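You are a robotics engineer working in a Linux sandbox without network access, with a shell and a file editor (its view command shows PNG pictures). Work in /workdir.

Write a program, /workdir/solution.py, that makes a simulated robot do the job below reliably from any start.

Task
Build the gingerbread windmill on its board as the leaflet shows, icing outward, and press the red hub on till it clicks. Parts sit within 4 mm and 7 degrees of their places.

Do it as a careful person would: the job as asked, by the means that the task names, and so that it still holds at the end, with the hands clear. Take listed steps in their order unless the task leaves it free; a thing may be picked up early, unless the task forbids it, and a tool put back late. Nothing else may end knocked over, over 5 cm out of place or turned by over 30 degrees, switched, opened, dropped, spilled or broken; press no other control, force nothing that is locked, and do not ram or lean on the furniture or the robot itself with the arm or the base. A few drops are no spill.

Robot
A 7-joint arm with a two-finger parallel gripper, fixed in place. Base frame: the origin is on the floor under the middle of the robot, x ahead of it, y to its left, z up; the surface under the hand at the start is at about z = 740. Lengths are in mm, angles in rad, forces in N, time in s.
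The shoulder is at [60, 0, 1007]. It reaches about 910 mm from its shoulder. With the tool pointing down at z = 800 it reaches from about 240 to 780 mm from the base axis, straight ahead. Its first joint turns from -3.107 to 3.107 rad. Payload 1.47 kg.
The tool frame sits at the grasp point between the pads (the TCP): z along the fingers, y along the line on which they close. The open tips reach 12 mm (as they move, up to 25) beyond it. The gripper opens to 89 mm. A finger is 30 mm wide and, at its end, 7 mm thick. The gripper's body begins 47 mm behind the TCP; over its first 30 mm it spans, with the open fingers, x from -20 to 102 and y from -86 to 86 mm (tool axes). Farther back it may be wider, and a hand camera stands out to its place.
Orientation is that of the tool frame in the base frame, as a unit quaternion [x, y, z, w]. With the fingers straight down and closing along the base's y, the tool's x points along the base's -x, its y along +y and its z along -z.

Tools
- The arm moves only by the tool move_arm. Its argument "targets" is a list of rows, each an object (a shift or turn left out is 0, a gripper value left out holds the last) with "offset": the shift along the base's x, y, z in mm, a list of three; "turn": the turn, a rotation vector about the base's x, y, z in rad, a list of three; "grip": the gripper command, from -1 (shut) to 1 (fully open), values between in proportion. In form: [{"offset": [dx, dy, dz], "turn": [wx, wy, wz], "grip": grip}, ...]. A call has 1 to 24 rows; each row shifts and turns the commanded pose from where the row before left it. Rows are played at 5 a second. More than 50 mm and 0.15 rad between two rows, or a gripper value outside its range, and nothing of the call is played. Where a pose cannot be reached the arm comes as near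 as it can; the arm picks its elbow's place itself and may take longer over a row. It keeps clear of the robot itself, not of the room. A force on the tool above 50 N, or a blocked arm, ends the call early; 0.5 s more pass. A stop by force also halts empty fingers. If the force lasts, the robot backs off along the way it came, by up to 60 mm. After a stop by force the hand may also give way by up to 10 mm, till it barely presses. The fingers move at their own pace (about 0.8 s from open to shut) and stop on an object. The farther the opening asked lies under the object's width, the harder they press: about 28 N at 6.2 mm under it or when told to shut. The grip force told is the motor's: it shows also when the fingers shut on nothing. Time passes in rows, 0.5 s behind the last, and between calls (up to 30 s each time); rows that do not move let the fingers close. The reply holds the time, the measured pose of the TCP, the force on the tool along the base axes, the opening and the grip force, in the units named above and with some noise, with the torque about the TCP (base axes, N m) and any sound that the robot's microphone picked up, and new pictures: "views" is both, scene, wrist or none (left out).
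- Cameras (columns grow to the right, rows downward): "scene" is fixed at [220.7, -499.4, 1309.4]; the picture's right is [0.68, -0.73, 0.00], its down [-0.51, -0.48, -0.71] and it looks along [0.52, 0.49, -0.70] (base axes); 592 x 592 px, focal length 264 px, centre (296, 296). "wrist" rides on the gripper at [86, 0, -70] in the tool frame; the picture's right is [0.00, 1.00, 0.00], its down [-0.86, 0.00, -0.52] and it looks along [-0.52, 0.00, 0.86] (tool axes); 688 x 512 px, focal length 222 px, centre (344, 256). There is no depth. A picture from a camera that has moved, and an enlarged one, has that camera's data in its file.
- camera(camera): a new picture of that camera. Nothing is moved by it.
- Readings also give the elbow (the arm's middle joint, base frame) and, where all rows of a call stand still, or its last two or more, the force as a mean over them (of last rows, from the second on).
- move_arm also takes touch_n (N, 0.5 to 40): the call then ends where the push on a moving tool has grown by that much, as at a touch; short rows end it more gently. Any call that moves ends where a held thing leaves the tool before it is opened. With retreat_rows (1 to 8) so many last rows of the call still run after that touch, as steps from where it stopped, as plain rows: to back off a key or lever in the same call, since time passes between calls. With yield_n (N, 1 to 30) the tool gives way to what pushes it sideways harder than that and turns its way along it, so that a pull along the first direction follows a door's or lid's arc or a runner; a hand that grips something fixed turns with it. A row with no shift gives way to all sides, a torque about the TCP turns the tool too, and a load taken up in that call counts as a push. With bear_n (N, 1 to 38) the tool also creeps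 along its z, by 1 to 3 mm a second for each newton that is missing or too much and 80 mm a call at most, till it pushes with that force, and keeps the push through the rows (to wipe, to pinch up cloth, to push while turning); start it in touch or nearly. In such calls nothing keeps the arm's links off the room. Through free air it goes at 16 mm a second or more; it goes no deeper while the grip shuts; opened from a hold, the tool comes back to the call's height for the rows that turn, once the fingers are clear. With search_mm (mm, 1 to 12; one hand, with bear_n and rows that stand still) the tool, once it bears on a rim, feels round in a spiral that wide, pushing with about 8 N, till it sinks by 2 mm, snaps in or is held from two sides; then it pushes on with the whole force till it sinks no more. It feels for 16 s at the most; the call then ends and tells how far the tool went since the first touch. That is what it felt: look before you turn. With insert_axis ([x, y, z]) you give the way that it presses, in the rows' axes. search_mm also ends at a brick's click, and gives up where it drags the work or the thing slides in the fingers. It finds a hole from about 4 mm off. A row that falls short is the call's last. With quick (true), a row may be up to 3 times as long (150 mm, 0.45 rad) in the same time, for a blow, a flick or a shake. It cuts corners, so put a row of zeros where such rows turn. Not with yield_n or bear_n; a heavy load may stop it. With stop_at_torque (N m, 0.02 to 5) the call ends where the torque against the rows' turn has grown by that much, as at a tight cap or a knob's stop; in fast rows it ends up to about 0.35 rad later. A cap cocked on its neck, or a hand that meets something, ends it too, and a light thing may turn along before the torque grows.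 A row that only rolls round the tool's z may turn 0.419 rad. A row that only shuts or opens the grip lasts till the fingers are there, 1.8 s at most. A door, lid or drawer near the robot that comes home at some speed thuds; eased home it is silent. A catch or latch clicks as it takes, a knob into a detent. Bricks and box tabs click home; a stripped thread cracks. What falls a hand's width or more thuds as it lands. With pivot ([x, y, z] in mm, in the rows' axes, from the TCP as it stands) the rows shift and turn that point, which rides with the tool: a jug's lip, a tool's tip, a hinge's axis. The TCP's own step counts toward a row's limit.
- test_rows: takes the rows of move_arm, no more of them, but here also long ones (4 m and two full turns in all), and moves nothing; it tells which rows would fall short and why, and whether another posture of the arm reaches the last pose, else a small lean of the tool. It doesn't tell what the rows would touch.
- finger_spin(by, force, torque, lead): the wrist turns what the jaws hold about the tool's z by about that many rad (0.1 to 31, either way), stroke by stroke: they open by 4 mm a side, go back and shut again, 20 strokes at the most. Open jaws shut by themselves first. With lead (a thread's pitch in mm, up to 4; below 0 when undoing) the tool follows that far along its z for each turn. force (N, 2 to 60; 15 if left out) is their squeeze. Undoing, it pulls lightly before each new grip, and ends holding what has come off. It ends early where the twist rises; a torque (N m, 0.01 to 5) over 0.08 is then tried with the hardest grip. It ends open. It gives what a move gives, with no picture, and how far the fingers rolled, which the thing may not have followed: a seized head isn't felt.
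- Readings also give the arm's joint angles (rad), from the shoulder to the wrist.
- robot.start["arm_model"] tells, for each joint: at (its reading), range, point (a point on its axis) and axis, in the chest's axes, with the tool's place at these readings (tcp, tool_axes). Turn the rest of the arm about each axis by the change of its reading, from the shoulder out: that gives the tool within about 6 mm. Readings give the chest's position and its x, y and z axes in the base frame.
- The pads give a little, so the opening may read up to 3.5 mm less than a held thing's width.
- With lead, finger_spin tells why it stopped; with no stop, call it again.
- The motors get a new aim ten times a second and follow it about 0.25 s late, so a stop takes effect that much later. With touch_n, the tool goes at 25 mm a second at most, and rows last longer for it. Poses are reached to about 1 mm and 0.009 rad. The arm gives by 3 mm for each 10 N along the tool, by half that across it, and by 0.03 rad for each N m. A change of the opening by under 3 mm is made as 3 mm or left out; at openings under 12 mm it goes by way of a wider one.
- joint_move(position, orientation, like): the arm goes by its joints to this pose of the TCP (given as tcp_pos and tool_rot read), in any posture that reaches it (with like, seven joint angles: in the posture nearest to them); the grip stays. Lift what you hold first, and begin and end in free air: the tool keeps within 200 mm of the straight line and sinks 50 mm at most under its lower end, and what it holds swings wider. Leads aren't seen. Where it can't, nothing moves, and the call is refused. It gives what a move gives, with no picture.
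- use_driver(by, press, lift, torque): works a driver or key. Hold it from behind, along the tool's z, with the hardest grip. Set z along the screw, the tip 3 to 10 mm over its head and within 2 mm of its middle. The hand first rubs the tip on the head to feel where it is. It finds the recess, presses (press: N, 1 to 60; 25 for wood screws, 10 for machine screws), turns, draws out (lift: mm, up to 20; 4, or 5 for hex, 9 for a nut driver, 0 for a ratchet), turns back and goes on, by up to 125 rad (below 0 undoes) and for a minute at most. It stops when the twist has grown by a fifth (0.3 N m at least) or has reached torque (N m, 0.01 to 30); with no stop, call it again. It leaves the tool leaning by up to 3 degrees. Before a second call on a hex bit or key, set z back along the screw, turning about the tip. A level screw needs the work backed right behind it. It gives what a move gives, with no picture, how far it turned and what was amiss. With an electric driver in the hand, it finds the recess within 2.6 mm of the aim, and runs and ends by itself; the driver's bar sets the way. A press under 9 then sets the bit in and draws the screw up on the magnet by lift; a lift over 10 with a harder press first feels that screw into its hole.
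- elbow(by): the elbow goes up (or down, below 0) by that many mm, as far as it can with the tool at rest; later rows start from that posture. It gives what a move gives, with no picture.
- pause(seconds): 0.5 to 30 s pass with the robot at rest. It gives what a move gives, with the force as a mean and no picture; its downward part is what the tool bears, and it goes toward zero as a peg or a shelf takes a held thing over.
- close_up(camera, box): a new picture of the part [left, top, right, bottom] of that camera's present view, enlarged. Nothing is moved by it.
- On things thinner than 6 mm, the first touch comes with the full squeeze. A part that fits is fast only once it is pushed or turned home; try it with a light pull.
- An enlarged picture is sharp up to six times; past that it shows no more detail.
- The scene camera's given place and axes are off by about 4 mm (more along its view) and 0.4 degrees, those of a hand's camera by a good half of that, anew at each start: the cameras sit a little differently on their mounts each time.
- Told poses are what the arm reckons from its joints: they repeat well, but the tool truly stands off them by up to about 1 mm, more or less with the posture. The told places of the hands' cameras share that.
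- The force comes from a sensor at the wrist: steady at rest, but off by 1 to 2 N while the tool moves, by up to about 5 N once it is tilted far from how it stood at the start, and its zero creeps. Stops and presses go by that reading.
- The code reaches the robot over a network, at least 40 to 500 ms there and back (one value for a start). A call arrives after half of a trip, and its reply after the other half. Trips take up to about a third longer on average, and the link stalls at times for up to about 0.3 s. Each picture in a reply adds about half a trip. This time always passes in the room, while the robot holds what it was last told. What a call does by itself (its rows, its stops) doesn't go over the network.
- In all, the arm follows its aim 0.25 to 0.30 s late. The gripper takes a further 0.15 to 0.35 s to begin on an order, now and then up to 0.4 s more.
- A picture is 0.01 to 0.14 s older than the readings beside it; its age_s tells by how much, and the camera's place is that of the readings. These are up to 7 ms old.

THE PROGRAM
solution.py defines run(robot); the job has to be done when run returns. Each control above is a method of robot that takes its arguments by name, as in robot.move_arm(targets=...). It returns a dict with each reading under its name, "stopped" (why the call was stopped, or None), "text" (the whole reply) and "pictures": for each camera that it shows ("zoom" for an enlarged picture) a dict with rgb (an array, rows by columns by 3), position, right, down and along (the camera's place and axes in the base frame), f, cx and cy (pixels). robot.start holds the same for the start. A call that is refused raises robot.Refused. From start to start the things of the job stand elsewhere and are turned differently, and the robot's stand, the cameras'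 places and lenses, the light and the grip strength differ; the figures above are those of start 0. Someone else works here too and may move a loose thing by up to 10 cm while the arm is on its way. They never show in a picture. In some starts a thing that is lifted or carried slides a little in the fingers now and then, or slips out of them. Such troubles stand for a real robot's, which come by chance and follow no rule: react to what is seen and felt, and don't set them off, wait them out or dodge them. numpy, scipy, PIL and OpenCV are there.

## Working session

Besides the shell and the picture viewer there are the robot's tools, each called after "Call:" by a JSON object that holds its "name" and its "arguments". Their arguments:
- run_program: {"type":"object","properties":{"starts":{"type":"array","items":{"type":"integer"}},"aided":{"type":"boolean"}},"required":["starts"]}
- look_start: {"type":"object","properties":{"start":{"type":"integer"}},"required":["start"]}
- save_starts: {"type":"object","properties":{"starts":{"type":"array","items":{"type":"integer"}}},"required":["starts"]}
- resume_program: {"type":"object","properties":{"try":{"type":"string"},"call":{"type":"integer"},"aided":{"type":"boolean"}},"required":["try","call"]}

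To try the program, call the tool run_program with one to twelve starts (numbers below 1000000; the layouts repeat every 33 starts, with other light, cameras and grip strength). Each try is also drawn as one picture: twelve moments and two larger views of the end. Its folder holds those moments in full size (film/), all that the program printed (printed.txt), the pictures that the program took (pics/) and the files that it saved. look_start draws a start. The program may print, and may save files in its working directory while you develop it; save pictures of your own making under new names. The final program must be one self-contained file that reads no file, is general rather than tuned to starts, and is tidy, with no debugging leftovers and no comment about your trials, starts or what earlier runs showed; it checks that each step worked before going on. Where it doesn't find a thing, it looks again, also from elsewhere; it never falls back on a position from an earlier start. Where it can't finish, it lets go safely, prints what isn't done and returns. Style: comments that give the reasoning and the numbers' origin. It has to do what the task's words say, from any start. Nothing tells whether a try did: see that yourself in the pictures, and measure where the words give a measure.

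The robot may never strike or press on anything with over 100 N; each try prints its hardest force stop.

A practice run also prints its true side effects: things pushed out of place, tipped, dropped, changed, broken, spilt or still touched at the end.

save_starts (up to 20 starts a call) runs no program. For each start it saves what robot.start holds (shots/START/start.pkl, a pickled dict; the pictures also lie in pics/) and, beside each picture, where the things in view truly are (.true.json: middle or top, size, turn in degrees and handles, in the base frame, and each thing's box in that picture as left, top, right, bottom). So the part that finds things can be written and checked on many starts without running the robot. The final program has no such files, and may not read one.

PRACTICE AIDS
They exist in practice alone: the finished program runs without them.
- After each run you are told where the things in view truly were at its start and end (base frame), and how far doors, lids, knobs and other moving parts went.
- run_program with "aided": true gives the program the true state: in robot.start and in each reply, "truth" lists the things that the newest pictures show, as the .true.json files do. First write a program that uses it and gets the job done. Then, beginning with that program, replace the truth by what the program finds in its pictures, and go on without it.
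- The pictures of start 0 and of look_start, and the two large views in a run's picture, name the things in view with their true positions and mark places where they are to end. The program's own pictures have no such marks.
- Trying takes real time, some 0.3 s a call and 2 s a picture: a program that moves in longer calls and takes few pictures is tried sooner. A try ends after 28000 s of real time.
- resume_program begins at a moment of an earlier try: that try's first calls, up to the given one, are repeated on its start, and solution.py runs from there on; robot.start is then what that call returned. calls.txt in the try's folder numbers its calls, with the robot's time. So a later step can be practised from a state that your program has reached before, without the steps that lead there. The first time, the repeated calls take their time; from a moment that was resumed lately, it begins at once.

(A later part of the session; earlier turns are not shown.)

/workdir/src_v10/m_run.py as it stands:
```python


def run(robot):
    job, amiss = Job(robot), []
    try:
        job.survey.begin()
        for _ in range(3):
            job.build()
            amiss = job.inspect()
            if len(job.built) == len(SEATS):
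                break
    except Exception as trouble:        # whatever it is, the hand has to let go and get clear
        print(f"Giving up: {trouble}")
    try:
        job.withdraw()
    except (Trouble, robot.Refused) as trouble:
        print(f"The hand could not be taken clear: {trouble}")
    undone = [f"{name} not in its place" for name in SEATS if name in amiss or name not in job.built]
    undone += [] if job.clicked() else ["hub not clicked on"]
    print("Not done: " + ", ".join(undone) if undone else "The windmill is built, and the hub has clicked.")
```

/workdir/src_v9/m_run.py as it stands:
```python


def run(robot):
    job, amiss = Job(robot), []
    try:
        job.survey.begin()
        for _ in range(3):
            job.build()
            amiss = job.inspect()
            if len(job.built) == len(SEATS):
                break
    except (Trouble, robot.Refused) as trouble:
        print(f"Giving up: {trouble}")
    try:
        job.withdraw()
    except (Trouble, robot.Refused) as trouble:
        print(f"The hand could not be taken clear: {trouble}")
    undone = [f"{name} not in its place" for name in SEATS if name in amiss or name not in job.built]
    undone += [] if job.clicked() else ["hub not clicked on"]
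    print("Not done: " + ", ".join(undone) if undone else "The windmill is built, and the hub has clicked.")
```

```bash
cd /workdir && cat src/l_job.py src/m_run.py
```

```text
# ------------------------------------------------------------------- the job

FIRM = spread((0.7, 0.3, 0.7), (0.4, 0.5, 0.4))     # how well a part's pose between the pads is known when taken
SLID = spread((4, 0.5, 4), (0.6, 5, 0.6))           # and should it have slid between them


def cheap(options, limit):
    """Whether one of the options (cost, part, seat, plan) costs less than a limit."""
    return any(option[0] < limit for option in options)


class Job:
    def __init__(self, robot):
        self.rig = Rig(robot)
        self.survey = Survey(self.rig)
        self.built = {}         # the part in each filled seat
        self.slid = np.eye(4)   # how the robot itself has moved the board
        self.taken = None       # where the hold was when the part in the fingers was taken

    @property
    def board(self):
        return self.survey.board

    def seat_pose(self, seat):
        """Where a seat is now: the parts have some play, and the seat goes with those that it lies on."""
        if not seat.anchors:
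            return (seat.tray or self.board).at() @ seat.pose
        drawn = np.vstack([apply(SEATS[a].pose, contacts(seat.name, a)) for a in seat.anchors])
        real = np.vstack([apply(self.built[a].at(), contacts(seat.name, a)) for a in seat.anchors])
        turn = Rotation.align_vectors(real - real.mean(0), drawn - drawn.mean(0))[0]
        return pose(real.mean(0), turn.as_rotvec()) @ shifted(seat.pose, -drawn.mean(0))

    def way_out(self, seat):
        return self.seat_pose(seat)[:3, :3] @ seat.pose[:3, :3].T @ unit(seat.out)

    def misfit(self, seat, part):
        """How far a part is off its place, as a share of the 4 mm and 7 degrees that are allowed."""
        at, shares = inv(self.board.at()) @ part.at(), []
        for twin in twins(seat.kind):
            off = inv(seat.pose @ twin) @ at
            axis = AXES.get(seat.kind)
            angle = np.linalg.norm(turn_of(off)) if axis is None else np.arccos(min(off[axis, axis], 1))
            shares.append(max(np.linalg.norm(apply(off, part.solid.middle) - part.solid.middle) / 4, angle / (7 * DEG)))
        return min(shares)

    def rests(self, part):
        """Free places on the trays, where a part can wait to be taken in another way."""
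        others = self.rig.cloud([part, self.board] + self.survey.trays)
        for tray, packing in zip(self.survey.trays, PACKING):
            for place, height in resting_places(packing, part.name):
                if clearance(part.solid, tray.at() @ place, others) > 5:
                    yield Seat("rest", part.name, place, height * EZ, [], tray)

    # Choosing what to do

    def pick_end(self, part, at=None, but=()):
        at, out = part.at() if at is None else at, 30 * EZ
        for seat in SEATS.values():     # a part that sits amiss comes out the way that it went in
            depth = np.linalg.norm(seat.out)
            if seat.kind == part.name and gap(self.board.at() @ seat.pose, at)[0] < min(depth, 55) + 15:
                out = self.way_out(seat) * (depth + STANDOFF)
        turns = twins(part.name) if part.name in (*AXES, "roof", "sail") else [np.eye(4)]
        return End(self.rig, [Berth(0, at @ turn, out) for turn in turns], [part, *but])

    def drop_end(self, seat, part=None):
        at, out = self.seat_pose(seat), self.way_out(seat) * (np.linalg.norm(seat.out) + STANDOFF)
        offsets = [(0, twin) for twin in twins(seat.kind)] if seat.tray else releases(seat.kind)
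        return End(self.rig, [Berth(cost, at @ offset, out, offset) for cost, offset in offsets], [part])

    def by_way_of_a_rest(self, part, grasps, pick, drop):
        """The first carry of two, with the cost of both. For a fallen part any rest is a gain."""
        middle, options = (pick.berths[0].pose + drop.berths[0].pose) / 2, []
        gain = 20 if part in self.survey.astray else np.inf
        for rest in sorted(self.rests(part), key=lambda r: np.linalg.norm((self.seat_pose(r) - middle)[:3, 3])
                           - 999 * r.pose[2, 2]):
            if (first := plan(grasps[:120], pick, self.drop_end(rest, part))).grasp:
                second = plan(grasps_of(part.name), self.pick_end(part, self.seat_pose(rest)), drop)
                options.append((first.cost + min(second.cost, gain), part, rest, first))
                if first.cost + second.cost < 1.5 + grasps[0].cost + len(options) or len(options) > 5:
                    break
        return [option for option in options if np.isfinite(option[0])]

    def bare_spots(self, part):
        """Places on the bare third of the first tray, in each heading: where a part would lie flat, and where it
        may be let go at a slant to fall so. Those come first that have its top toward the robot."""
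        solid, tray, at = part.solid, self.survey.trays[0], part.at()
        others = cKDTree(self.rig.cloud([part, tray, self.board]))
        axis = at[:3, 2 if part.name == "sack" else 1]
        up = axis * np.sign(axis[2]) if part.name in GROOVES else unit(EZ - axis * axis[2] + 1e-3 * EX)
        hinge, slant = unit(np.cross(up, EZ) + 1e-3 * np.cross(axis, (1, 2, 3))), np.arccos(min(up[2], 1))

        def laid(x, yaw, lean):
            place = inv(tray.at()) @ pose(turn=EZ * yaw * DEG) @ pose(turn=hinge * (slant - lean * DEG)) @ at
            points = apply(place, solid.cloud)
            y = min(-105 - points[:, 1].mean(), -60 - points[:, 1].max())
            return Seat("bare spot", part.name, shifted(place, (x - points[:, 0].mean(), y, -points[:, 2].min())), 10 * EZ, [], tray)

        def backward(yaw):
            flat = self.seat_pose(laid(0, yaw, 0))
            along = flat[:3, :3].T @ self.rig.inward(flat)
            return -abs(along[0]) if part.name == "roof" else -along[2]

        for yaw in sorted(range(0, 360, 30), key=backward):
            row = ([laid(x, yaw, lean) for lean in (0, 20, 40, 55) if lean * DEG < slant + 0.4] for x in range(-100, 101, 20))
            room, spots = max(((min(others.query(apply(self.seat_pose(spot), solid.cloud[::4]))[0].min() for spot in spots), spots)
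                               for spots in row), key=lambda option: option[0])
            if room > 6:
                yield spots

    def by_way_of_a_bare_spot(self, part, grasps, pick, drop):
        """A carry that lays a part down anew, so that from there it can be taken to a rest or to its seat."""
        options = []
        for spots in self.bare_spots(part):
            for spot in spots:
                if (way := plan(grasps[:48], pick, self.drop_end(spot, part))).grasp:
                    again = self.pick_end(part, self.seat_pose(spots[0]))
                    serving = again.serving(all_grasps_of(part.name))
                    if plan(serving[:120], again, drop).grasp or any(
                            plan(serving[:120], again, self.drop_end(rest, part)).grasp for rest in self.rests(part)):
                        return [(way.cost + 40, part, spot, way)]
                    options.append((way.cost + 60, part, spot, way))
                    break
            if len(options) > 5:
                break
        return options

    def by_clearing(self, part):
        """A carry that takes a neighbour which is in the hand's way to a rest farther off."""
        body = cKDTree(apply(part.at(), part.solid.cloud))

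        def distance(thing, at=None):
            return body.query(apply(thing.at() if at is None else at, thing.solid.cloud[::5]))[0].min()

        near = sorted((other for kind in SOLIDS for other in self.loose(kind) if other is not part), key=distance)
        for count, other in enumerate(near[:3]):
            if distance(other) < 100 and self.pick_end(part, but=near[:count + 1]).serving(all_grasps_of(part.name)):
                pick = self.pick_end(other)
                grasps = pick.serving(all_grasps_of(other.name))[:120]
                for rest in sorted(self.rests(other), key=lambda r: -r.pose[2, 2]):
                    if distance(other, self.seat_pose(rest)) > 110 and (way := plan(grasps, pick, self.drop_end(rest, other))).grasp:
                        return [(way.cost + 50, other, rest, way)]
                break
        return []

    def by_shoving(self, part):
        """A push along the table after which the fingers have room round a flat biscuit. It has no seat."""
        at, edges = part.at(), [grasp for grasp in all_grasps_of(part.name) if grasp.shut]
        others = cKDTree(self.rig.cloud([part], at[:3, 3], 300))
        core, body = apply(at, face_points(part.solid)), apply(at, part.solid.cloud)
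        tight = min(others.query(core)[0].min(), HALF) - 1
        for length, angle in itertools.product((20, 40, 65), (0, 180, 90, 270, 45, 135, 225, 315)):
            way = level(heading(at[:3, 0]) + angle * DEG)
            if all(others.query(core + way * s, distance_upper_bound=5)[0].min() > tight for s in range(3, length + 3, 3)):
                end = End(self.rig, [Berth(0, at, way * (length + 3))], [part])
                tools = [tool for tool in shoves(part.solid, at[:3, :3].T @ way, at[2, 1])
                         if self.rig.hand_room(at @ tool.pose, 0, body) > 1]
                if (push := plan(tools, end, end)).grasp and self.pick_end(part, shifted(at, way * length)).serving(edges):
                    return [(push.cost + 70, part, None, push)]
        return []

    def by_leaning(self, part, seat, drop):
        """A groove lets a biscuit lean by 5 degrees, so jaws that open wider can tip one toward the robot as they shut."""
        at, leans = part.at(), [pose(turn=EX * side * 4 * DEG) for side in (1, -1)]
        pick = End(self.rig, [Berth(0, at @ lean, 30 * (at @ lean)[:3, 2], lean) for lean in leans], [part])
        grasps = pick.serving([grasp.but(gape=grasp.width + 24) for grasp in grasps_of(part.name)])
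        direct = plan(grasps, pick, drop)
        return [(direct.cost, part, seat, direct)] if direct.grasp or not grasps else self.by_way_of_a_rest(part, grasps, pick, drop)

    def detours(self, part, seat, pick, drop):
        """Ways for a part that cannot be brought to its seat by a usual grasp."""
        kind, astray = part.name, part in self.survey.astray
        options = self.by_leaning(part, seat, drop) if kind in GROOVES and not astray else []
        if cheap(options, 5):
            return options
        grasps = pick.serving(hub_end_grasps([0], (9, 10)) if kind == "hub" and not astray else all_grasps_of(kind))
        options += self.by_way_of_a_rest(part, grasps, pick, drop) if grasps else []
        if kind != "hub" and (direct := plan(grasps[:120], pick, drop)).grasp:
            options.append((direct.cost + 0.5, part, seat, direct))
        if grasps and not cheap(options, 2 * HOPELESS):
            options += self.by_way_of_a_bare_spot(part, grasps, pick, drop)
        return options or self.by_clearing(part) or (self.by_shoving(part) if kind in GROOVES and astray else [])

    def loose(self, kind):
        return [part for part in self.survey.parts if part.name == kind and part not in self.built.values()]

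    def choose(self, seats):
        """The farther seat comes first, since the hand leans in from the robot's side; with it the part that
        leaves an easy second one. A part that lies amiss on the board goes before all, to its nearest seat."""
        seats = sorted(seats, key=lambda seat: -gap(self.seat_pose(seat), pose(self.rig.arm.shoulder))[0])
        kind = seats[0].kind
        parts = self.loose(kind)
        if amiss := [part for part in parts if part.parent is self.board][:1]:
            parts, seats = amiss, [min(seats, key=lambda seat: gap(self.seat_pose(seat), amiss[0].at())[0])]
        picks, drops = [self.pick_end(part) for part in parts], [self.drop_end(seat, *amiss) for seat in seats]
        options = []
        for k, part in enumerate(parts):
            if kind == "hub" and abs(part.at()[2, 3] - TRAY_TOP - RESTING["hub"][0]) < 2:
                continue        # the posts of its cradle leave only its two ends to the fingers
            first = plan(grasps_of(kind), picks[k], drops[0])
            second = plan(grasps_of(kind), picks[1 - k], drops[1]).cost if len(parts) == len(seats) == 2 else 0
            options.append((first.cost + min(second, 50), part, seats[0], first))
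        if not any(first.cost < 5 for *_, first in options):
            if plan(grasps_of(kind), drops[0], drops[0]).cost > 2 * HOPELESS:
                raise OutOfReach(seats[0])
            options = [(first.cost, part, seat, first) for _, part, seat, first in options]
            options += [option for part, pick in zip(parts, picks) for option in self.detours(part, seats[0], pick, drops[0])]
        best = min(options, key=lambda o: o[0], default=(np.inf,))
        if not np.isfinite(best[0]):
            raise Trouble(f"the arm has no way to bring the {seats[0].name} to its place")
        return best[1:]

    # Taking a part

    def aim_at(self, part):
        """Fit a part, and all else on its tray, from just above the grasp. Tells whether it was there."""
        rig, base = self.rig, part.parent
        middle = apply(part.at(), part.solid.middle)
        view = rig.picture(apply(part.at(), part.solid.corners) + 50 * np.sign(apply(part.at(), part.solid.corners) - middle))
        if part in self.survey.astray:
            upward = np.abs(part.at()[2, :3])
            fit = rig.fit([view], [part], {part: spread(3 - 2.3 * upward, 0.5 + 3 * upward)})
        else:
            fit = rig.fit([view], self.survey.riders(base),
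                          {base: spread((2, 2, 1), (0.1, 0.1, 0.4)), part: spread((0.7, 0.4, 0.2), (0.2, 0.1, 0.4))})
        return fit.shows(part) and not (part.name == "hub" and self.survey.turn_hole(part, [view]))

    def reach_round(self, grasp, goal):
        """Bring the open jaws round the part. Fingers that land beside their slots try again to either side."""
        rig = self.rig
        for aside in (0, 0.9, -0.9, 1.8, -1.8) if grasp.gape < grasp.width + 3 else (0,):
            there = goal @ pose(EY * aside)
            rig.glide((there @ pose(-EZ * (grasp.depth + 3)), 6))
            rig.glide((there @ pose(-EZ * 3), min(3, grasp.depth / 5)), (there, 1.5), touch_n=3.5)
            if gap(rig.tool, there)[0] < 2.5:
                return True
        return False

    def close_on(self, grasp, least):
        """Shut the jaws, and tell whether they hold something.

        Jaws that come from afar strike soft things too hard, so a gentle grip comes in the smallest steps
        that they make, of just over 3 mm. It is tightened till it presses with the least force asked for.
        """
        rig = self.rig
        if not grasp.shut:
            # The full grip (28 N) would dent a biscuit by up to 2 mm; 4.5 mm under its thickness gives half of that.
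            rig.jaws(2.5 if grasp.width == 2 * HALF else 0)
            return grasp.width - 3.5 < rig.opening < grasp.width + 1.5
< truncated lines 250-380 >
... goal, from `start` mm before it. Tells how far it falls short.

        A push from above is borne by the board; one from the side tips the house at some 2 N.
        """
        rig, part = self.rig, self.rig.held
        touch, end = (3, -1) if way[2] > 0.5 else (1.5, 0.3)
        ahead = part.solid.cloud @ goal[:3, :3].T @ way
        tip = part.solid.cloud[ahead < ahead.min() + 1].mean(0)
        stages, stalled = [*np.linspace(start, 2, 2 + int(start / 20)), end], np.inf
        while stages:
            # The arm leaves small turns undone, so each stage steers the part's leading end and not the tool.
            miss = apply(goal, tip) + way * stages[0] - apply(part.at(rig.tool), tip)
            through = rig.glide((shifted(rig.tool, miss), 1.5 if stages[1:] else 0.7), touch_n=touch)
            left = (apply(part.at(rig.tool), tip) - apply(goal, tip)) @ way
            if through:
                stages.pop(0)
            elif left < 1.5 or left > stalled - 1:
                break
            else:
                stalled = left
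        return left

    def insert(self, seat, grasp, stance, wary):
        """One attempt at bringing the held part into a seat. Tells whether it got there."""
        rig, part = self.rig, self.rig.held

        def check(whole=False):
            seen = self.observe(seat, part, whole=whole)
            slid = np.linalg.norm(apply(part.at(grasp.pose), part.solid.corners) - part.solid.corners, axis=1).max()
            if slid > 5 or (wary and not seen):
                raise Slid(f"the {part.name} may have slid in the fingers")

        rig.travel(shifted(stance.berth.pose, stance.berth.out) @ grasp.pose, stance.q, lambda: check(whole=True))
        check()
        goal, way = self.seat_pose(seat) @ stance.berth.offset, self.way_out(seat)
        depth = np.linalg.norm(seat.out)
        before = shifted(goal, way * (depth + 6)) @ inv(part.at(np.eye(4)))
        rig.glide((before, 3))
        if self.advance(goal, way, depth + 2) < 2:
            return True
        rig.glide((shifted(before, way * (STANDOFF - 6)), 3))
        return False

    def reconsider(self, seats, grasp):
        """The first of the seats that the part can go into the way it is held now, with that grasp and a stance."""
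        part = self.rig.held
        body = apply(part.at(np.eye(4)), part.solid.cloud)
        top = body[np.abs(body[:, 0]) < 20, 2].min(initial=0)
        grasp = grasp.but(pose=inv(part.at(np.eye(4))), depth=reach_of_tips(grasp.width) - top)
        for seat in seats:
            drop = self.drop_end(seat, part)
            drop.reach([grasp])
            if drop.stance(grasp).cost < HOPELESS:
                return seat, grasp, drop.stance(grasp)
        raise Trouble(f"the {part.name} sits too badly in the fingers to be set down")

    def put(self, seat, grasp, stance):
        """Set the held part into a seat; if it will not go in, into a rest, to be taken anew."""
        part = self.rig.held
        for attempt in range(8):
            try:
                if attempt:
                    self.present(seat)
                    seat, grasp, stance = self.reconsider([seat] * (attempt != 4) + [*self.rests(part)], grasp)
                if self.insert(seat, grasp, stance, wary=attempt == 0):
                    break
            except Trouble as trouble:
                if not self.rig.held:
                    raise
                print(f"Trying again: {trouble}")
                if isinstance(trouble, Moved):
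                    self.survey.follow(trouble.base)
                if isinstance(trouble, NoWay):
                    self.rig.note(stance.berth.pose @ grasp.pose, trouble)
        else:
            raise Trouble(f"the {part.name} does not go into any place")
        self.back_off(grasp)
        base = seat.tray or self.board
        part.place, part.parent = inv(base.at()) @ self.seat_pose(seat), base
        if seat.name != "bare spot":
            self.survey.astray.discard(part)
        if not self.observe(seat, part) or not (seat.tray or self.misfit(seat, part) < 1):
            raise Trouble(f"the {part.name} is not seen where it was set down")

    def press_hub(self):
        """The house stands loose and tips at some 2 N, so the jaws pinch hub and front gable together instead.

        The tips stop 1 mm above the axle, where the front finger still has 5 mm of the hub's face.
        """
        rig = self.rig
        axle, hub, gable = (self.built[name] for name in ("axle", "hub", "front gable"))
        seat = SEATS["hub"]._replace(anchors=["axle", "sail"] + GABLES)

        def astride(height, side):
            front, back = apply(hub.at(), -16 * EY), apply(gable.at(), (0, HALF, RIDGE))
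            ends = apply(inv(axle.at()), [front, back])[:, 1]
            across = np.cross(axle.at()[:3, 1], EZ) * side
            return frame(apply(axle.at(), EY * ends.mean()) + EZ * (height + reach_of_tips(54)), across, -EZ)

        for _ in range(4):
            rig.jaws(56 + PLAY)
            if not rig.visit([astride(45, side) for side in (1, -1)], margin=3):
                raise Trouble("the arm cannot get over the hub")
            side = min((1, -1), key=lambda s: gap(rig.tool, astride(45, s))[1])
            try:
                self.observe(seat, hub)
                rig.glide((astride(36, side), 4))
                if rig.glide((astride(6, side), 3), touch_n=3):
                    rig.jaws(0)
                rig.jaws(56 + PLAY)
                rig.glide((astride(45, side), 5))
                self.observe(seat, hub, play=1.2)
            except Moved:
                self.survey.follow(self.board)
            if self.clicked():
                return
        raise Trouble("the hub has not clicked")

    def clicked(self):
        return any("snap" in sound or "click" in sound for sound in self.rig.sounds)

    # Moving the board

    def better_place(self, seat):
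        """A place for the board that brings a seat in reach; at 45 mm and 15 degrees it is not yet out of place."""
        rig, board, options = self.rig, self.board, []
        now, home, others = board.place, board.place @ inv(self.slid), rig.cloud(self.survey.riders(board))
        for way, turn in itertools.product(np.arange(8) * np.pi / 4, (0, 15, -15)):
            board.place = shifted(home, 45 * level(heading(rig.inward(home)) + way)) @ pose(turn=EZ * turn * DEG)
            if all(clearance(board.solid, between(now, board.place, share), others) > 2 for share in (0.4, 0.7, 1)):
                drop = self.drop_end(seat)
                cost = plan(grasps_of(seat.kind), drop, drop).cost
                options.append((cost + 0.03 * abs(turn) - np.cos(way), board.place))
        board.place = now
        cost, place = min(options, key=lambda o: o[0], default=(np.inf, None))
        if not np.isfinite(cost):
            raise Trouble(f"the arm cannot get at the place of the {seat.name}")
        return place

    def slide_board(self, seat):
        """Pinch the empty rails of a fence, 16.3 mm across and 7 mm high, and slide the board by them."""
        rig, board = self.rig, self.board
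        step, end = inv(board.place) @ self.better_place(seat), End(rig, [Berth(0, board.place, 0 * EZ)], [board])
        way = plan([grasp for name in FENCES if name not in self.built for grasp in shallow_grasps(
            shifted(SEATS[name].pose, 7.3 * EZ), 16.3, 16.3 + PLAY, (0, 15, -15, 30, -30), 0)], end, end)
        if not way.grasp:
            raise Trouble("the fingers find no hold on the board")
        rig.jaws(way.grasp.gape)
        rig.travel(backed(board.place @ way.grasp.pose, way.grasp), way.pick.q)
        if self.survey.stays(board, rig.picture()) and self.reach_round(way.grasp, board.place @ way.grasp.pose):
            rig.jaws(0)
            start = rig.tool
            rig.glide((board.place @ step @ inv(board.place) @ start, 2), touch_n=25)
            step = inv(board.place) @ rig.tool @ inv(start) @ board.place
            step = pose(step[:3, 3] * (1, 1, 0), turn_of(step) * EZ)
            board.place, self.slid = board.place @ step, self.slid @ step
        self.back_off(way.grasp)
        self.survey.follow(board)

    # The whole job

    def find_again(self, part, guesses):
        """Look for a part near the first of the poses that it may have, and see what it has done to the others."""
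        self.survey.check_neighbours(part, self.survey.locate(part, apply(guesses[0], part.solid.middle), guesses))
        self.built = {name: part for name, part in self.built.items()
                      if part not in self.survey.astray or self.misfit(SEATS[name], part) < 1}

    def carry(self, seats):
        """Bring one part toward one of the seats. Whatever goes wrong, the part is found again and its pose known."""
        rig = self.rig
        try:
            part, seat, way = self.choose(seats)
        except OutOfReach as trouble:
            return self.slide_board(*trouble.args)
        rested = part.at()
        try:
            if seat:
                self.take(part, way.grasp, way.pick)
                self.put(seat, way.grasp, way.drop)
            else:
                self.shove(part, way.grasp, way.pick)
                self.find_again(part, [part.at(), rested])
        except Trouble as trouble:
            if rig.held:
                raise
            print(f"Trying again: {trouble}")
            guesses = [part.at(), rested] + ([self.seat_pose(seat)] if seat else [])
            if isinstance(trouble, Dropped):
                self.back_off(way.grasp)
                foot = apply(part.at(), part.solid.cloud)[:, 2].min()
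                part.place = shifted(part.at(), EZ * min(BOARD_TOP - foot, 0))      # till it is found, it fell straight down
            else:
                rig.note(way.pick.berth.pose @ way.grasp.pose, trouble)
            if isinstance(trouble, Moved):
                self.survey.follow(trouble.base)
                guesses.insert(0, part.at())
            if not isinstance(trouble, NoWay):
                self.find_again(part, guesses)
        for seat in seats:
            if self.misfit(seat, part) < 1:
                self.built[seat.name] = part

    def gather_sacks(self, count):
        """The sacks stand or lie anywhere and were seen from afar at best, so each gets a close look."""
        while len(self.loose("sack")) < count:
            self.survey.add(Body("sack", SOLIDS["sack"], pose(self.board.at()[:3, 3] - 100 * EZ)))
        for sack in self.loose("sack"):
            self.survey.locate(sack, sack.at()[:3, 3], look_alikes("sack", sack.at()))

    def build(self):
        """Always work on the first step of the leaflet that is not done."""
        tries = collections.Counter()
        while step := next((step for step in STEPS if any(seat.name not in self.built for seat in step)), None):
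            if "hub" in self.built and not self.clicked():
                self.press_hub()
            seats, kind = [seat for seat in step if seat.name not in self.built], step[0].kind
            tries[kind] += 1
            if tries[kind] > 6 + 4 * len(step):
                raise Trouble(f"the {seats[0].name} does not stay in its place")
            if kind == "sack" and tries[kind] == 1:
                self.gather_sacks(len(seats))
            self.carry(seats)
            if tries[kind] > len(step) + 1 and tries[kind] % 2 and any(seat.name not in self.built for seat in seats):
                self.inspect()      # what the part goes onto may be out of place

    def inspect(self):
        """A last look from all sides. Tells which parts are off their places, and frees those that can be set anew."""
        rig, board, amiss = self.rig, self.board, []
        views = self.survey.look_round(board.at()[:3, 3], 170)
        if not self.survey.stays(board, views[0]):
            self.survey.follow(board)
            views = self.survey.look_round(board.at()[:3, 3], 170)
        rig.fit(views, self.survey.riders(board), {board: spread((2, 2, 1), (0.1, 0.1, 0.5)), rig.scene: spread(1, 0.05)})
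        for name, part in reversed(list(self.built.items())):
            fit = rig.fit(views, [part], {part: spread(1, 1)})
            gone = fit.length[part] > 100 and fit.support[part] < 0.3 and fit.cover[part] < 0.5
            if (gone or self.misfit(SEATS[name], part) > 1) and not self.bears(name):
                self.survey.locate(part, apply(part.at(), part.solid.middle), [part.at()])
                gone = False
                if self.misfit(SEATS[name], part) > 1:
                    del self.built[name]
            amiss += [name] * bool(gone or self.misfit(SEATS[name], part) > 1)
        return amiss

    def bears(self, name):
        """Whether the part in a seat is held fast, or holds another."""
        return any(name in SEATS[other].anchors for other in self.built) or (name in ("sail", "hub") and self.clicked())

    def unload(self):
        """Lower what is still held onto a tray till it touches, and let go."""
        rig, part = self.rig, self.rig.held
        middle = apply(part.at(rig.tool), part.solid.middle)
        rig.visit([shifted(rig.tool, apply(tray.at(), (x, -105, height)) - middle)
                   for height in (150, 220) for tray in self.survey.trays for x in (0, -100, 100)])
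        rig.glide((shifted(rig.tool, -400 * EZ), 5), touch_n=2)
        rig.let_go()
        rig.jaws(rig.opening + 2 * PLAY)
        return part

    def work(self):
        """Build and inspect, and mend what is amiss. Tells which parts were last seen off their places."""
        for _ in range(4):
            try:
                self.build()
            except Trouble as trouble:
                print(f"Looking everything over: {trouble}")
                self.rig.failed.clear()
                if self.rig.held:
                    part = self.unload()
                    self.find_again(part, [part.at()])
            amiss = self.inspect()
            if len(self.built) == len(SEATS) and self.clicked():
                break
        return amiss

    def withdraw(self):
        """Let go safely, and take the hand up out of the way."""
        rig = self.rig
        if rig.held:
            self.unload()
        rig.follow(rig.perches(rig.tool, rig.q, rig.cloud()[::3])[1:4])


def run(robot):
    job, amiss = Job(robot), []
    try:
        job.survey.begin()
        amiss = job.work()
    except Exception as trouble:        # whatever it is, the hand has to let go and get clear
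        print(f"Giving up: {trouble}")
    try:
        job.withdraw()
    except (Trouble, robot.Refused) as trouble:
        print(f"The hand could not be taken clear: {trouble}")
    undone = [f"{name} not in its place" for name in SEATS if name in amiss or name not in job.built]
    undone += [] if job.clicked() else ["hub not clicked on"]
    print("Not done: " + ", ".join(undone) if undone else "The windmill is built, and the hub has clicked.")
```

```bash
cd /workdir && sed -n 228,365p src/l_job.py
```

```text
    def reach_round(self, grasp, goal):
        """Bring the open jaws round the part. Fingers that land beside their slots try again to either side."""
        rig = self.rig
        for aside in (0, 0.9, -0.9, 1.8, -1.8) if grasp.gape < grasp.width + 3 else (0,):
            there = goal @ pose(EY * aside)
            rig.glide((there @ pose(-EZ * (grasp.depth + 3)), 6))
            rig.glide((there @ pose(-EZ * 3), min(3, grasp.depth / 5)), (there, 1.5), touch_n=3.5)
            if gap(rig.tool, there)[0] < 2.5:
                return True
        return False

    def close_on(self, grasp, least):
        """Shut the jaws, and tell whether they hold something.

        Jaws that come from afar strike soft things too hard, so a gentle grip comes in the smallest steps
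        that they make, of just over 3 mm. It is tightened till it presses with the least force asked for.
        """
        rig = self.rig
        if not grasp.shut:
            # The full grip (28 N) would dent a biscuit by up to 2 mm; 4.5 mm under its thickness gives half of that.
            rig.jaws(2.5 if grasp.width == 2 * HALF else 0)
            return grasp.width - 3.5 < rig.opening < grasp.width + 1.5
        for opening in np.arange(grasp.shut + 3.2, rig.opening - 3, 3.2)[::-1]:
            rig.jaws(opening)
        for shut in grasp.shut - np.array([0, 0.5, 1.0]):
            rig.jaws(shut)
            if rig.squeeze() > least:
                return True
            rig.jaws(shut + 3.2)
        return False

    def take(self, part, grasp, stance):
        rig, berth = self.rig, stance.berth

        def look():
            if part.parent and not self.survey.stays(part.parent, rig.picture()):
                raise Moved(part.parent)

        part.place = part.place @ inv(part.at()) @ berth.pose @ inv(berth.offset)
        rig.jaws(grasp.gape)
        rig.travel(backed(berth.pose @ grasp.pose, grasp), stance.q, look)
        if not self.aim_at(part):
            raise Trouble(f"the {part.name} is not as it was seen")
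        goal = part.at() @ berth.offset @ grasp.pose
        if not self.reach_round(grasp, goal):
            self.back_off(grasp)
            raise Trouble(f"the fingers met something on their way to the {part.name}")
        if not self.close_on(grasp, 0.5 if part.name == "sack" else 3.5):
            self.back_off(grasp)
            raise Trouble(f"the jaws have missed the {part.name}")
        if grasp.width == 2 * HALF:     # the pictures show even a slight dent, and would take it for distance
            part.solid = SOLIDS[part.name].thinned(min(rig.opening / grasp.width, 0.97))
        # The pads centre and square the part; what is left of the miss lies in their plane.
        miss = twist(inv(rig.tool) @ goal) * (1, 0, 1, 0, 1, 0)
        rig.hold.place = pose(EZ * (reach_of_tips(grasp.width) - 8))
        part.place, part.parent = inv(rig.hold.place) @ pose(miss[:3], miss[3:]) @ inv(grasp.pose), rig.hold
        rig.held, rig.held_opening, self.taken = part, rig.opening, rig.hold.place
        if not rig.glide((shifted(rig.tool, berth.out), 4), touch_n=8):
            rig.glide((goal, 4), touch_n=3)
            self.back_off(grasp)
            raise Trouble(f"the {part.name} does not come out")

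    def shove(self, part, grasp, stance):
        """Push a flat part with the shut jaws; it slides at well under 1 N."""
        rig, start = self.rig, part.at()
        rig.jaws(0)
        rig.travel(backed(start @ grasp.pose, grasp), stance.q)
        if not self.aim_at(part):
            raise Trouble(f"the {part.name} is not as it was seen")
        goal = part.at() @ grasp.pose
        if self.reach_round(grasp, goal):
            rig.glide((shifted(goal, stance.berth.out), 3), touch_n=3)
            part.place, part.parent = shifted(part.at(), (rig.tool - goal)[:3, 3] - 3 * unit(stance.berth.out)), None
            rig.glide((shifted(rig.tool, -2 * unit(stance.berth.out)), 2))
        rig.note(goal)
        self.back_off(grasp)

    def back_off(self, grasp):
        """Let go of what is held, and draw the fingers back from round it."""
        if self.rig.held:
            self.rig.let_go()
        self.rig.jaws(grasp.gape)
        self.rig.glide((backed(self.rig.tool, grasp), 5))

    # Setting it down

    def observe(self, seat, part, play=0.6, whole=False, bold=False):
        """Fit a part, held or set down, and all round its seat. Tells whether the part was made out.

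        Each camera shows the part and the seat in one picture, so the arm's own errors drop out.
        """
        rig, base = self.rig, seat.tray or self.board
        both = np.vstack([apply(at, part.solid.corners) for at in (part.at(rig.tool), self.seat_pose(seat))])
        area = np.vstack([both + way for way in np.r_[np.eye(3), -np.eye(3)] * 35])
        views = [rig.picture(None if whole else area), rig.picture(area, rig.scene)]
        if whole and not self.survey.stays(base, views[0]):
            raise Moved(base)
        others = [t for t in rig.things if t.parent is base and t is not part]
        free = {base: spread((1.2, 1.2, 0.7), (0.1, 0.1, 0.3)), rig.scene: spread(1, 0.05)}
        if not seat.tray:
            anchors = [self.built[a] for a in seat.anchors]
            free.update({t: spread((play, play, 0.2), 0.7 * play) if t in anchors else spread(0.3, 0.25) for t in others})
        mover = rig.hold if part is rig.held else part
        before = {body: body.place for body in [mover, *free]}
        fit = rig.fit(views, [part, base] + others, {**free, mover: FIRM if part is rig.held else spread(1, 1)})
        if not seat.tray and fit.support[base] < 0.4:
            for body, place in before.items():
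                body.place = place
            raise Moved(base)
        return self.cast_about(views, part, mover, before[mover], fit, bold)

    def cast_about(self, views, part, mover, expected, fit, bold):
        """Try poses farther off, which have to explain clearly more of the contour than the fit at hand.

        The icing repeats every 11 to 13 mm, so a held part is tried at every 8 mm that it may have slid down.
        Seen only edge-on, a part fits anywhere along the line of sight; such a pose is a reason to look
        again, and is believed only if `bold`.
        """
        rig, near, best = self.rig, mover.place, mover.place
        doubt, guesses = spread(4, 5), [(expected, 0, 0)]
        if part is rig.held:
            origins = [expected] + [self.taken] * bool(gap(self.taken, expected)[0] > 3)
            doubt, guesses = SLID, [(origin, slid, 0) for slid in (0, 8, 16, 24) for origin in origins]
            guesses += [(self.taken, 0, swung) for swung in (20, -20, 45, -45, 70, -70)]
        for origin, slid, swung in guesses:
            if (slid and fit.support[part] > 0.85) or (swung and fit.support[part] > 0.55):
                break
            down = unit(-(rig.tool @ origin)[2, :3] * (1, 0, 1) + 1e-3 * EZ)
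            mover.place = origin @ pose(down * slid, EY * swung * DEG)
            for _ in range(2):
                wide = rig.fit(views, [part], {mover: doubt})
            if wide.merit(part) > fit.merit(part) + 5 + 0.02 * fit.length[part]:
                fit, best = wide, mover.place
        found, sure = fit.support[part] > 0.45, bold or fit.spread[mover][:3].max() < 0.8
        mover.place = (best if sure else near) if found else expected
        return found and (sure or gap(near, best)[0] < 2)

    def present(self, seat):
```

```bash
cd /workdir && cat src/g_rig.py
```

```text
# ---------------------------------------------------------- moving and seeing

TABLE = 740         # height of the table's top, as given
HOPELESS = 20       # on the scale of costs on which a usual carry takes 0 to 3


class Trouble(Exception):
    """A step has not worked out; the message says how."""


class Dropped(Trouble):
    """The part has left the fingers."""


class Slid(Trouble):
    """The part does not sit in the fingers as it was taken."""


class NoWay(Trouble):
    """A move cannot be made; nothing has been touched."""


class Moved(Trouble):
    """The board or a tray is not where it was."""

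    def __init__(self, base):
        super().__init__(f"the {base.name} is not where it was")
        self.base = base


class OutOfReach(Trouble):
    """The hand cannot get at a seat where the board stands."""


def spread(shift, turn):
    """Six spreads, from those of the shift (mm) and of the turn (degrees)."""
    return np.r_[np.broadcast_to(shift, 3), np.broadcast_to(turn, 3) * DEG]


class Rig:
    """The robot, with what it knows of the things round it."""

    def __init__(self, robot):
        self.robot, self.arm = robot, Arm(robot.start)
        self.wrist, self.scene = (Camera(name, robot.start["pictures"][name]) for name in ("wrist", "scene"))
        self.things = []        # all that stands on the table or is held
        self.held, self.held_opening, self.sounds = None, None, []
        self.failed = []        # poses of the tool that have come to nothing, with what it costs to try them again
        self.hold = Body("hold", None, np.eye(4), HAND)     # sits between the pads and carries the held part
        self.read(robot.start)

    def read(self, reply):
        self.tool = pose(reply["tcp_pos"], Rotation.from_quat(reply["tool_rot"]).as_rotvec())
        self.q, self.opening, self.grip = np.array(reply["joint angles"]), reply["opening"], reply["finger_force"]
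        self.stopped, self.fell_short = reply["stopped"], any(key.startswith("out of reach") for key in reply)
        self.settled = False
        self.sounds += [reply["heard"]] if reply.get("heard") else []
        if self.held and (self.opening < self.held_opening - 2.5 or "left the tool" in (self.stopped or "")):
            raise Dropped(f"the {self.let_go().name} slipped out of the fingers")

    def let_go(self):
        part, self.held = self.held, None
        part.place, part.parent = part.at(self.tool), None
        return part

    def inward(self, place):
        """The level way from a pose toward the robot."""
        return unit((self.arm.shoulder - place[:3, 3]) * (1, 1, 0))

    def note(self, tool, trouble=None):
        """A mishap may have been chance; a move for which there is no way will fail again."""
        self.failed.append((tool, HOPELESS if isinstance(trouble, NoWay) else 2))

    def failures(self, tool):
        """The cost of all that went wrong with the tool in much this pose."""
        return sum(cost for T, cost in self.failed if np.all(np.less(gap(tool, T), (25, 20 * DEG))))

    # Keeping clear

    def cloud(self, but=(), near=None, within=400):
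        """Surface points of the things that stand about."""
        clouds = [np.zeros((0, 3))]
        for thing in self.things:
            if thing not in but and thing is not self.held:
                clouds.append(apply(thing.at(), thing.solid.cloud))
        points = np.vstack(clouds)
        return points if near is None else points[np.linalg.norm(points - near, axis=1) < within]

    @staticmethod
    def boxes(opening, load):
        places, halves = hand_boxes(round(opening))
        if load is None:
            return places, halves
        solid, place = load
        return np.r_[places, [place @ pose(solid.middle)]], np.r_[halves, [(solid.high - solid.low) / 2]]

    def hand_room(self, tool, opening, cloud, load=None, enough=25):
        """The room (counted up to `enough`) round the hand and its load, to a cloud and to the table."""
        places, halves = self.boxes(opening, load)
        extent = np.einsum("kij,kj->ki", np.abs(places[:, :3, :3]), halves) + enough
        low, high, back = places[:, :3, 3] - extent, places[:, :3, 3] + extent, inv(tool)
        points = back[:3, :3] @ cloud.T + back[:3, 3:]

        def room(boxes):
            near = np.all((points > low[boxes].min(0)[:, None]) & (points < high[boxes].max(0)[:, None]), 0)
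            return box_distance(places[boxes], halves[boxes], points[:, near].T)

        # Only the fingers are known to a millimetre; all else has to keep 4 mm more.
        return min(enough, lowest(tool, places, halves) - TABLE, room(slice(4)), room(slice(4, 10)) - 4, room(slice(10, None)) - 4)

    def arm_room(self, q, cloud):
        """The same for the links beyond the elbow, and from the hand and its load to those before it."""
        chain, back = self.arm.chain(q), np.linalg.inv(self.arm.forward(q)[0])
        line = np.linspace(chain[:, :-1], chain[:, 1:], 8).transpose(1, 2, 0, 3)
        inner, outer = line[:, :3].reshape(len(q), -1, 3), line[:, 4:].reshape(-1, 3)
        own = box_distance(*self.boxes(self.opening, self.load()), np.vstack([apply(T, p) for T, p in zip(back, inner)]))
        cloud = cloud[cloud[:, 2] > outer[:, 2].min() - 100]
        nearest = cKDTree(cloud).query(outer)[0].min() if len(cloud) else np.inf
        return min(own, nearest, outer[:, 2].min() - TABLE) - self.arm.RADIUS

    def load(self):
        return self.held and (self.held.solid, self.held.at(np.eye(4)))

    def free(self, tools, margin):
        cloud = self.cloud()
        return all(self.hand_room(T, self.opening, cloud, self.load(), margin + 1) >= margin for T in tools)

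    # Moving

    def glide(self, *legs, **options):
        """Go along straight legs (goal, mm a row). Tells whether nothing stopped the tool."""
        rows, at = [], self.tool
        for goal, pace in legs:
            shift, turn = goal[:3, 3] - at[:3, 3], turn_of(goal @ inv(at))
            count = int(np.ceil(max(np.linalg.norm(shift) / pace, np.linalg.norm(turn) / min(0.12, pace / 150), 1e-3)))
            rows += [dict(offset=(shift / count).tolist(), turn=(turn / count).tolist())] * count
            at = goal
        for first in range(0, len(rows), 24):
            self.read(self.robot.move_arm(targets=rows[first:first + 24], **options))
            if self.stopped or self.fell_short:
                return False
        return True

    def jaws(self, opening):
        """The opening follows the command in proportion, from 0 to 89 mm."""
        self.read(self.robot.move_arm(targets=[dict(grip=float(np.clip(opening / 44.5 - 1, -1, 1)))]))

    def squeeze(self):
        """The grip force, as a mean of three readings; a single one is some 0.3 N off."""
        forces = [self.grip]
        for _ in range(2):
            self.read(self.robot.pause(seconds=0.5))
            forces.append(self.grip)
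        return np.mean(forces)

    def perches(self, tool, q, cloud):
        """A chain of poses (with postures) that leads up and away from the things, by free straight steps."""
        def room(T):
            return self.hand_room(T, self.opening, cloud, self.load(), 40)

        chain = [(tool, q)]
        while len(chain) < 8:
            tool, q = chain[-1]
            inward, margin = self.inward(tool), min(room(tool) - 1, 8)
            ways = unit([EZ, EZ + inward, EZ - inward, EZ + np.cross(EZ, inward), EZ - np.cross(EZ, inward),
                         inward + EZ / 4, EZ + 0.4 * inward, EZ - 0.4 * inward, -tool[:3, 2]])
            goals = np.array([shifted(tool, way * 45) for way in ways])
            postures, reached = self.arm.dodge(goals, np.tile(q, (len(goals), 1)))
            reached &= np.abs(postures - q).max(1) < 0.7
            worth = np.array([room(T) for T in goals]) + 25 * ways[:, 2] - 10 * self.arm.strain(postures)
            for k in np.argsort(-worth):
                if reached[k] and all(room(between(tool, goals[k], share)) >= margin for share in (0.2, 0.45, 0.7, 1)):
                    chain.append((goals[k], postures[k]))
                    break
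            else:
                break
        return chain

    def swing_is_free(self, a, b, cloud, margin):
        """Whether joints that turn evenly from a to b keep a margin all round; the model is good to 6 mm."""
        q = np.linspace(a, b, 2 + int(np.abs(b - a).max() / 0.05))
        tools, off_mast = self.arm.forward(q)[0], self.arm.off_mast(q)
        return off_mast.min() > min(100, off_mast[0] - 2) and all(
            self.hand_room(T, self.opening, cloud, self.load(), margin + 5) > margin
            for T in tools[np.argsort(tools[:, 2, 3])]) and self.arm_room(q, cloud) > margin

    def travel(self, goal, q, look=None, tries=3):
        """Go to a pose and posture: out of the near things in lines, over by the joints, in again in lines.

        `look` is called on the way in, two steps before the goal.
        """
        cloud = self.cloud()[::3]
        starts, ends = self.perches(self.tool, self.q, cloud), self.perches(goal, q, cloud)
        first = min(2, len(ends) - 1) if look else 0
        pairs = sorted(itertools.product(range(len(starts)), range(first, len(ends))), key=sum)
        for margin, detour, (i, j) in itertools.product((25, 15), (False, True), pairs):
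            a, b = starts[i][1], ends[j][1]
            stops = [a, self.arm.drawn_in(a), self.arm.drawn_in(b), b] if detour else [a, b]
            if all(self.swing_is_free(*leg, cloud, margin) for leg in zip(stops, stops[1:])):
                break
        else:
            raise NoWay("there is no free way for the arm")
        self.follow(starts[1:i + 1])
        if tries and not self.swing_is_free(self.q, stops[1], cloud, margin - 5):      # in rows the arm picks its own posture
            return self.travel(goal, q, look, tries - 1)
        for stop in stops[1:-1]:
            self.swing(self.arm.forward(stop[None])[0][0], stop, cloud)
        self.swing(*ends[j], cloud)
        self.follow(ends[first:j][::-1])
        if look:
            look()
        self.follow(ends[:first][::-1])

    def follow(self, perches):
        if not self.glide(*[(tool, 25) for tool, _ in perches]):
            raise Trouble(f"the arm was stopped ({self.stopped})") if self.stopped else NoWay("the arm fell short")

    def swing(self, goal, q, cloud, depth=0):
        """A move by the joints. One that is refused or strays far from the straight line is made in halves,
        and in the end by straight rows. In rows the arm picks its own posture, so the way is checked anew."""
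        if not self.swing_is_free(self.q, q, cloud, 8):
            raise NoWay("the arm has taken a posture from which the way is not free")
        tools = self.arm.forward(np.linspace(self.q, q, 9))[0][:, :3, 3]
        stray = np.linalg.norm(tools - np.linspace(tools[0], tools[-1], 9), axis=1).max()
        try:
            if stray > 160 or tools[:, 2].min() < min(tools[0, 2], tools[-1, 2]) - 35:
                raise self.robot.Refused("too wide a swing")
            self.read(self.robot.joint_move(position=goal[:3, 3].tolist(), like=q.tolist(),
                                            orientation=Rotation.from_matrix(goal[:3, :3]).as_quat().tolist()))
        except self.robot.Refused as refusal:
            if depth < 3:
                half = (self.q + q) / 2
                self.swing(self.arm.forward(half[None])[0][0], half, cloud, depth + 1)
                self.swing(goal, q, cloud, depth + 1)
            elif stray < 10:
                self.follow([(goal, q)])
            else:
                raise NoWay(f"the arm cannot make a move ({refusal})") from None
        if self.stopped:
            raise Trouble(f"the arm was stopped ({self.stopped})")

    def visit(self, tools, margin=30):
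        """Go to the best of some free poses; earlier ones are preferred. Tells whether there was one."""
        tools = np.reshape(tools, (-1, 4, 4))
        q, strain = self.arm.postures(tools)
        cost = strain + 0.03 * np.arange(len(q)) + 0.05 * np.abs(q - self.q).max(1)
        free = (k for k in np.argsort(cost)[:np.isfinite(cost).sum()]
                if self.free([tools[k]], margin) and self.arm_room(q[[k]], self.cloud()) > 30)
        for k in itertools.islice(free, 3):
            with contextlib.suppress(NoWay):
                self.travel(tools[k], q[k])
                return True
        return False

    # Seeing

    def aimed(self, point, turn, slope, distance, bank=0):
        """The tool's pose that has the camera look at a point.

        The line of sight runs `turn` degrees off the way from the shoulder and `slope` degrees off straight
        down (at -31 the fingers hang plumb); then it is banked sideways.
        """
        ahead = level(heading(point - self.arm.shoulder) + turn * DEG)
        sight = ahead * np.sin(slope * DEG) - EZ * np.cos(slope * DEG)
        return pose(point, ahead * bank * DEG) @ frame(-sight * distance, np.cross(ahead, EZ), sight) @ inv(MOUNT)

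    def picture(self, points=None, camera=None):
        """A picture, enlarged (six times at most) to as much as holds the given points."""
        if not self.settled:        # the arm creeps on for a moment after a move
            self.read(self.robot.pause(seconds=0.5))
        self.settled, camera = True, camera or self.wrist
        size = camera.size
        if points is not None:
            p = apply(inv(camera.at(self.tool)), points)
            pixels = np.clip(p[:, :2] / np.maximum(p[:, 2:], 10) * camera.f + size / 2, 0, size)
            half = size * np.clip(np.max((np.ptp(pixels, axis=0) + 20) / size), 1 / 6, 1) / 2
            middle = np.clip((pixels.min(0) + pixels.max(0)) / 2, half, size - half)
        if points is None or half[0] > 0.45 * size[0]:
            picture = self.robot.camera(camera=camera.name)["pictures"][camera.name]
        else:
            box = np.r_[middle - half, middle + half].tolist()
            picture = self.robot.close_up(camera=camera.name, box=box)["pictures"]["zoom"]
        return self.view(picture, camera, self.tool, self.q)

    def view(self, picture, camera, tool, q):
        robot = [Body("hand", hand_solid(round(self.opening), camera is self.scene), np.eye(4), HAND)]
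        if camera is self.scene:
            robot.append(Body("arm", self.arm.solid(q), np.eye(4)))
        return View(picture, camera, tool, robot)

    def shown(self, tool, q):
        """The area of the held part, in pixels, that the scene camera would see with the arm in this posture."""
        view = self.view(self.robot.start["pictures"]["scene"], self.scene, tool, q)
        return np.sum(view.render([self.held] + [t for t in self.hiding(view) if t is not self.held])[1] == 0)

    def hiding(self, view):
        return self.things + view.robot

    def fit(self, views, seen, free, **options):
        return Fit(views, seen, free, self.hiding, **options)
```

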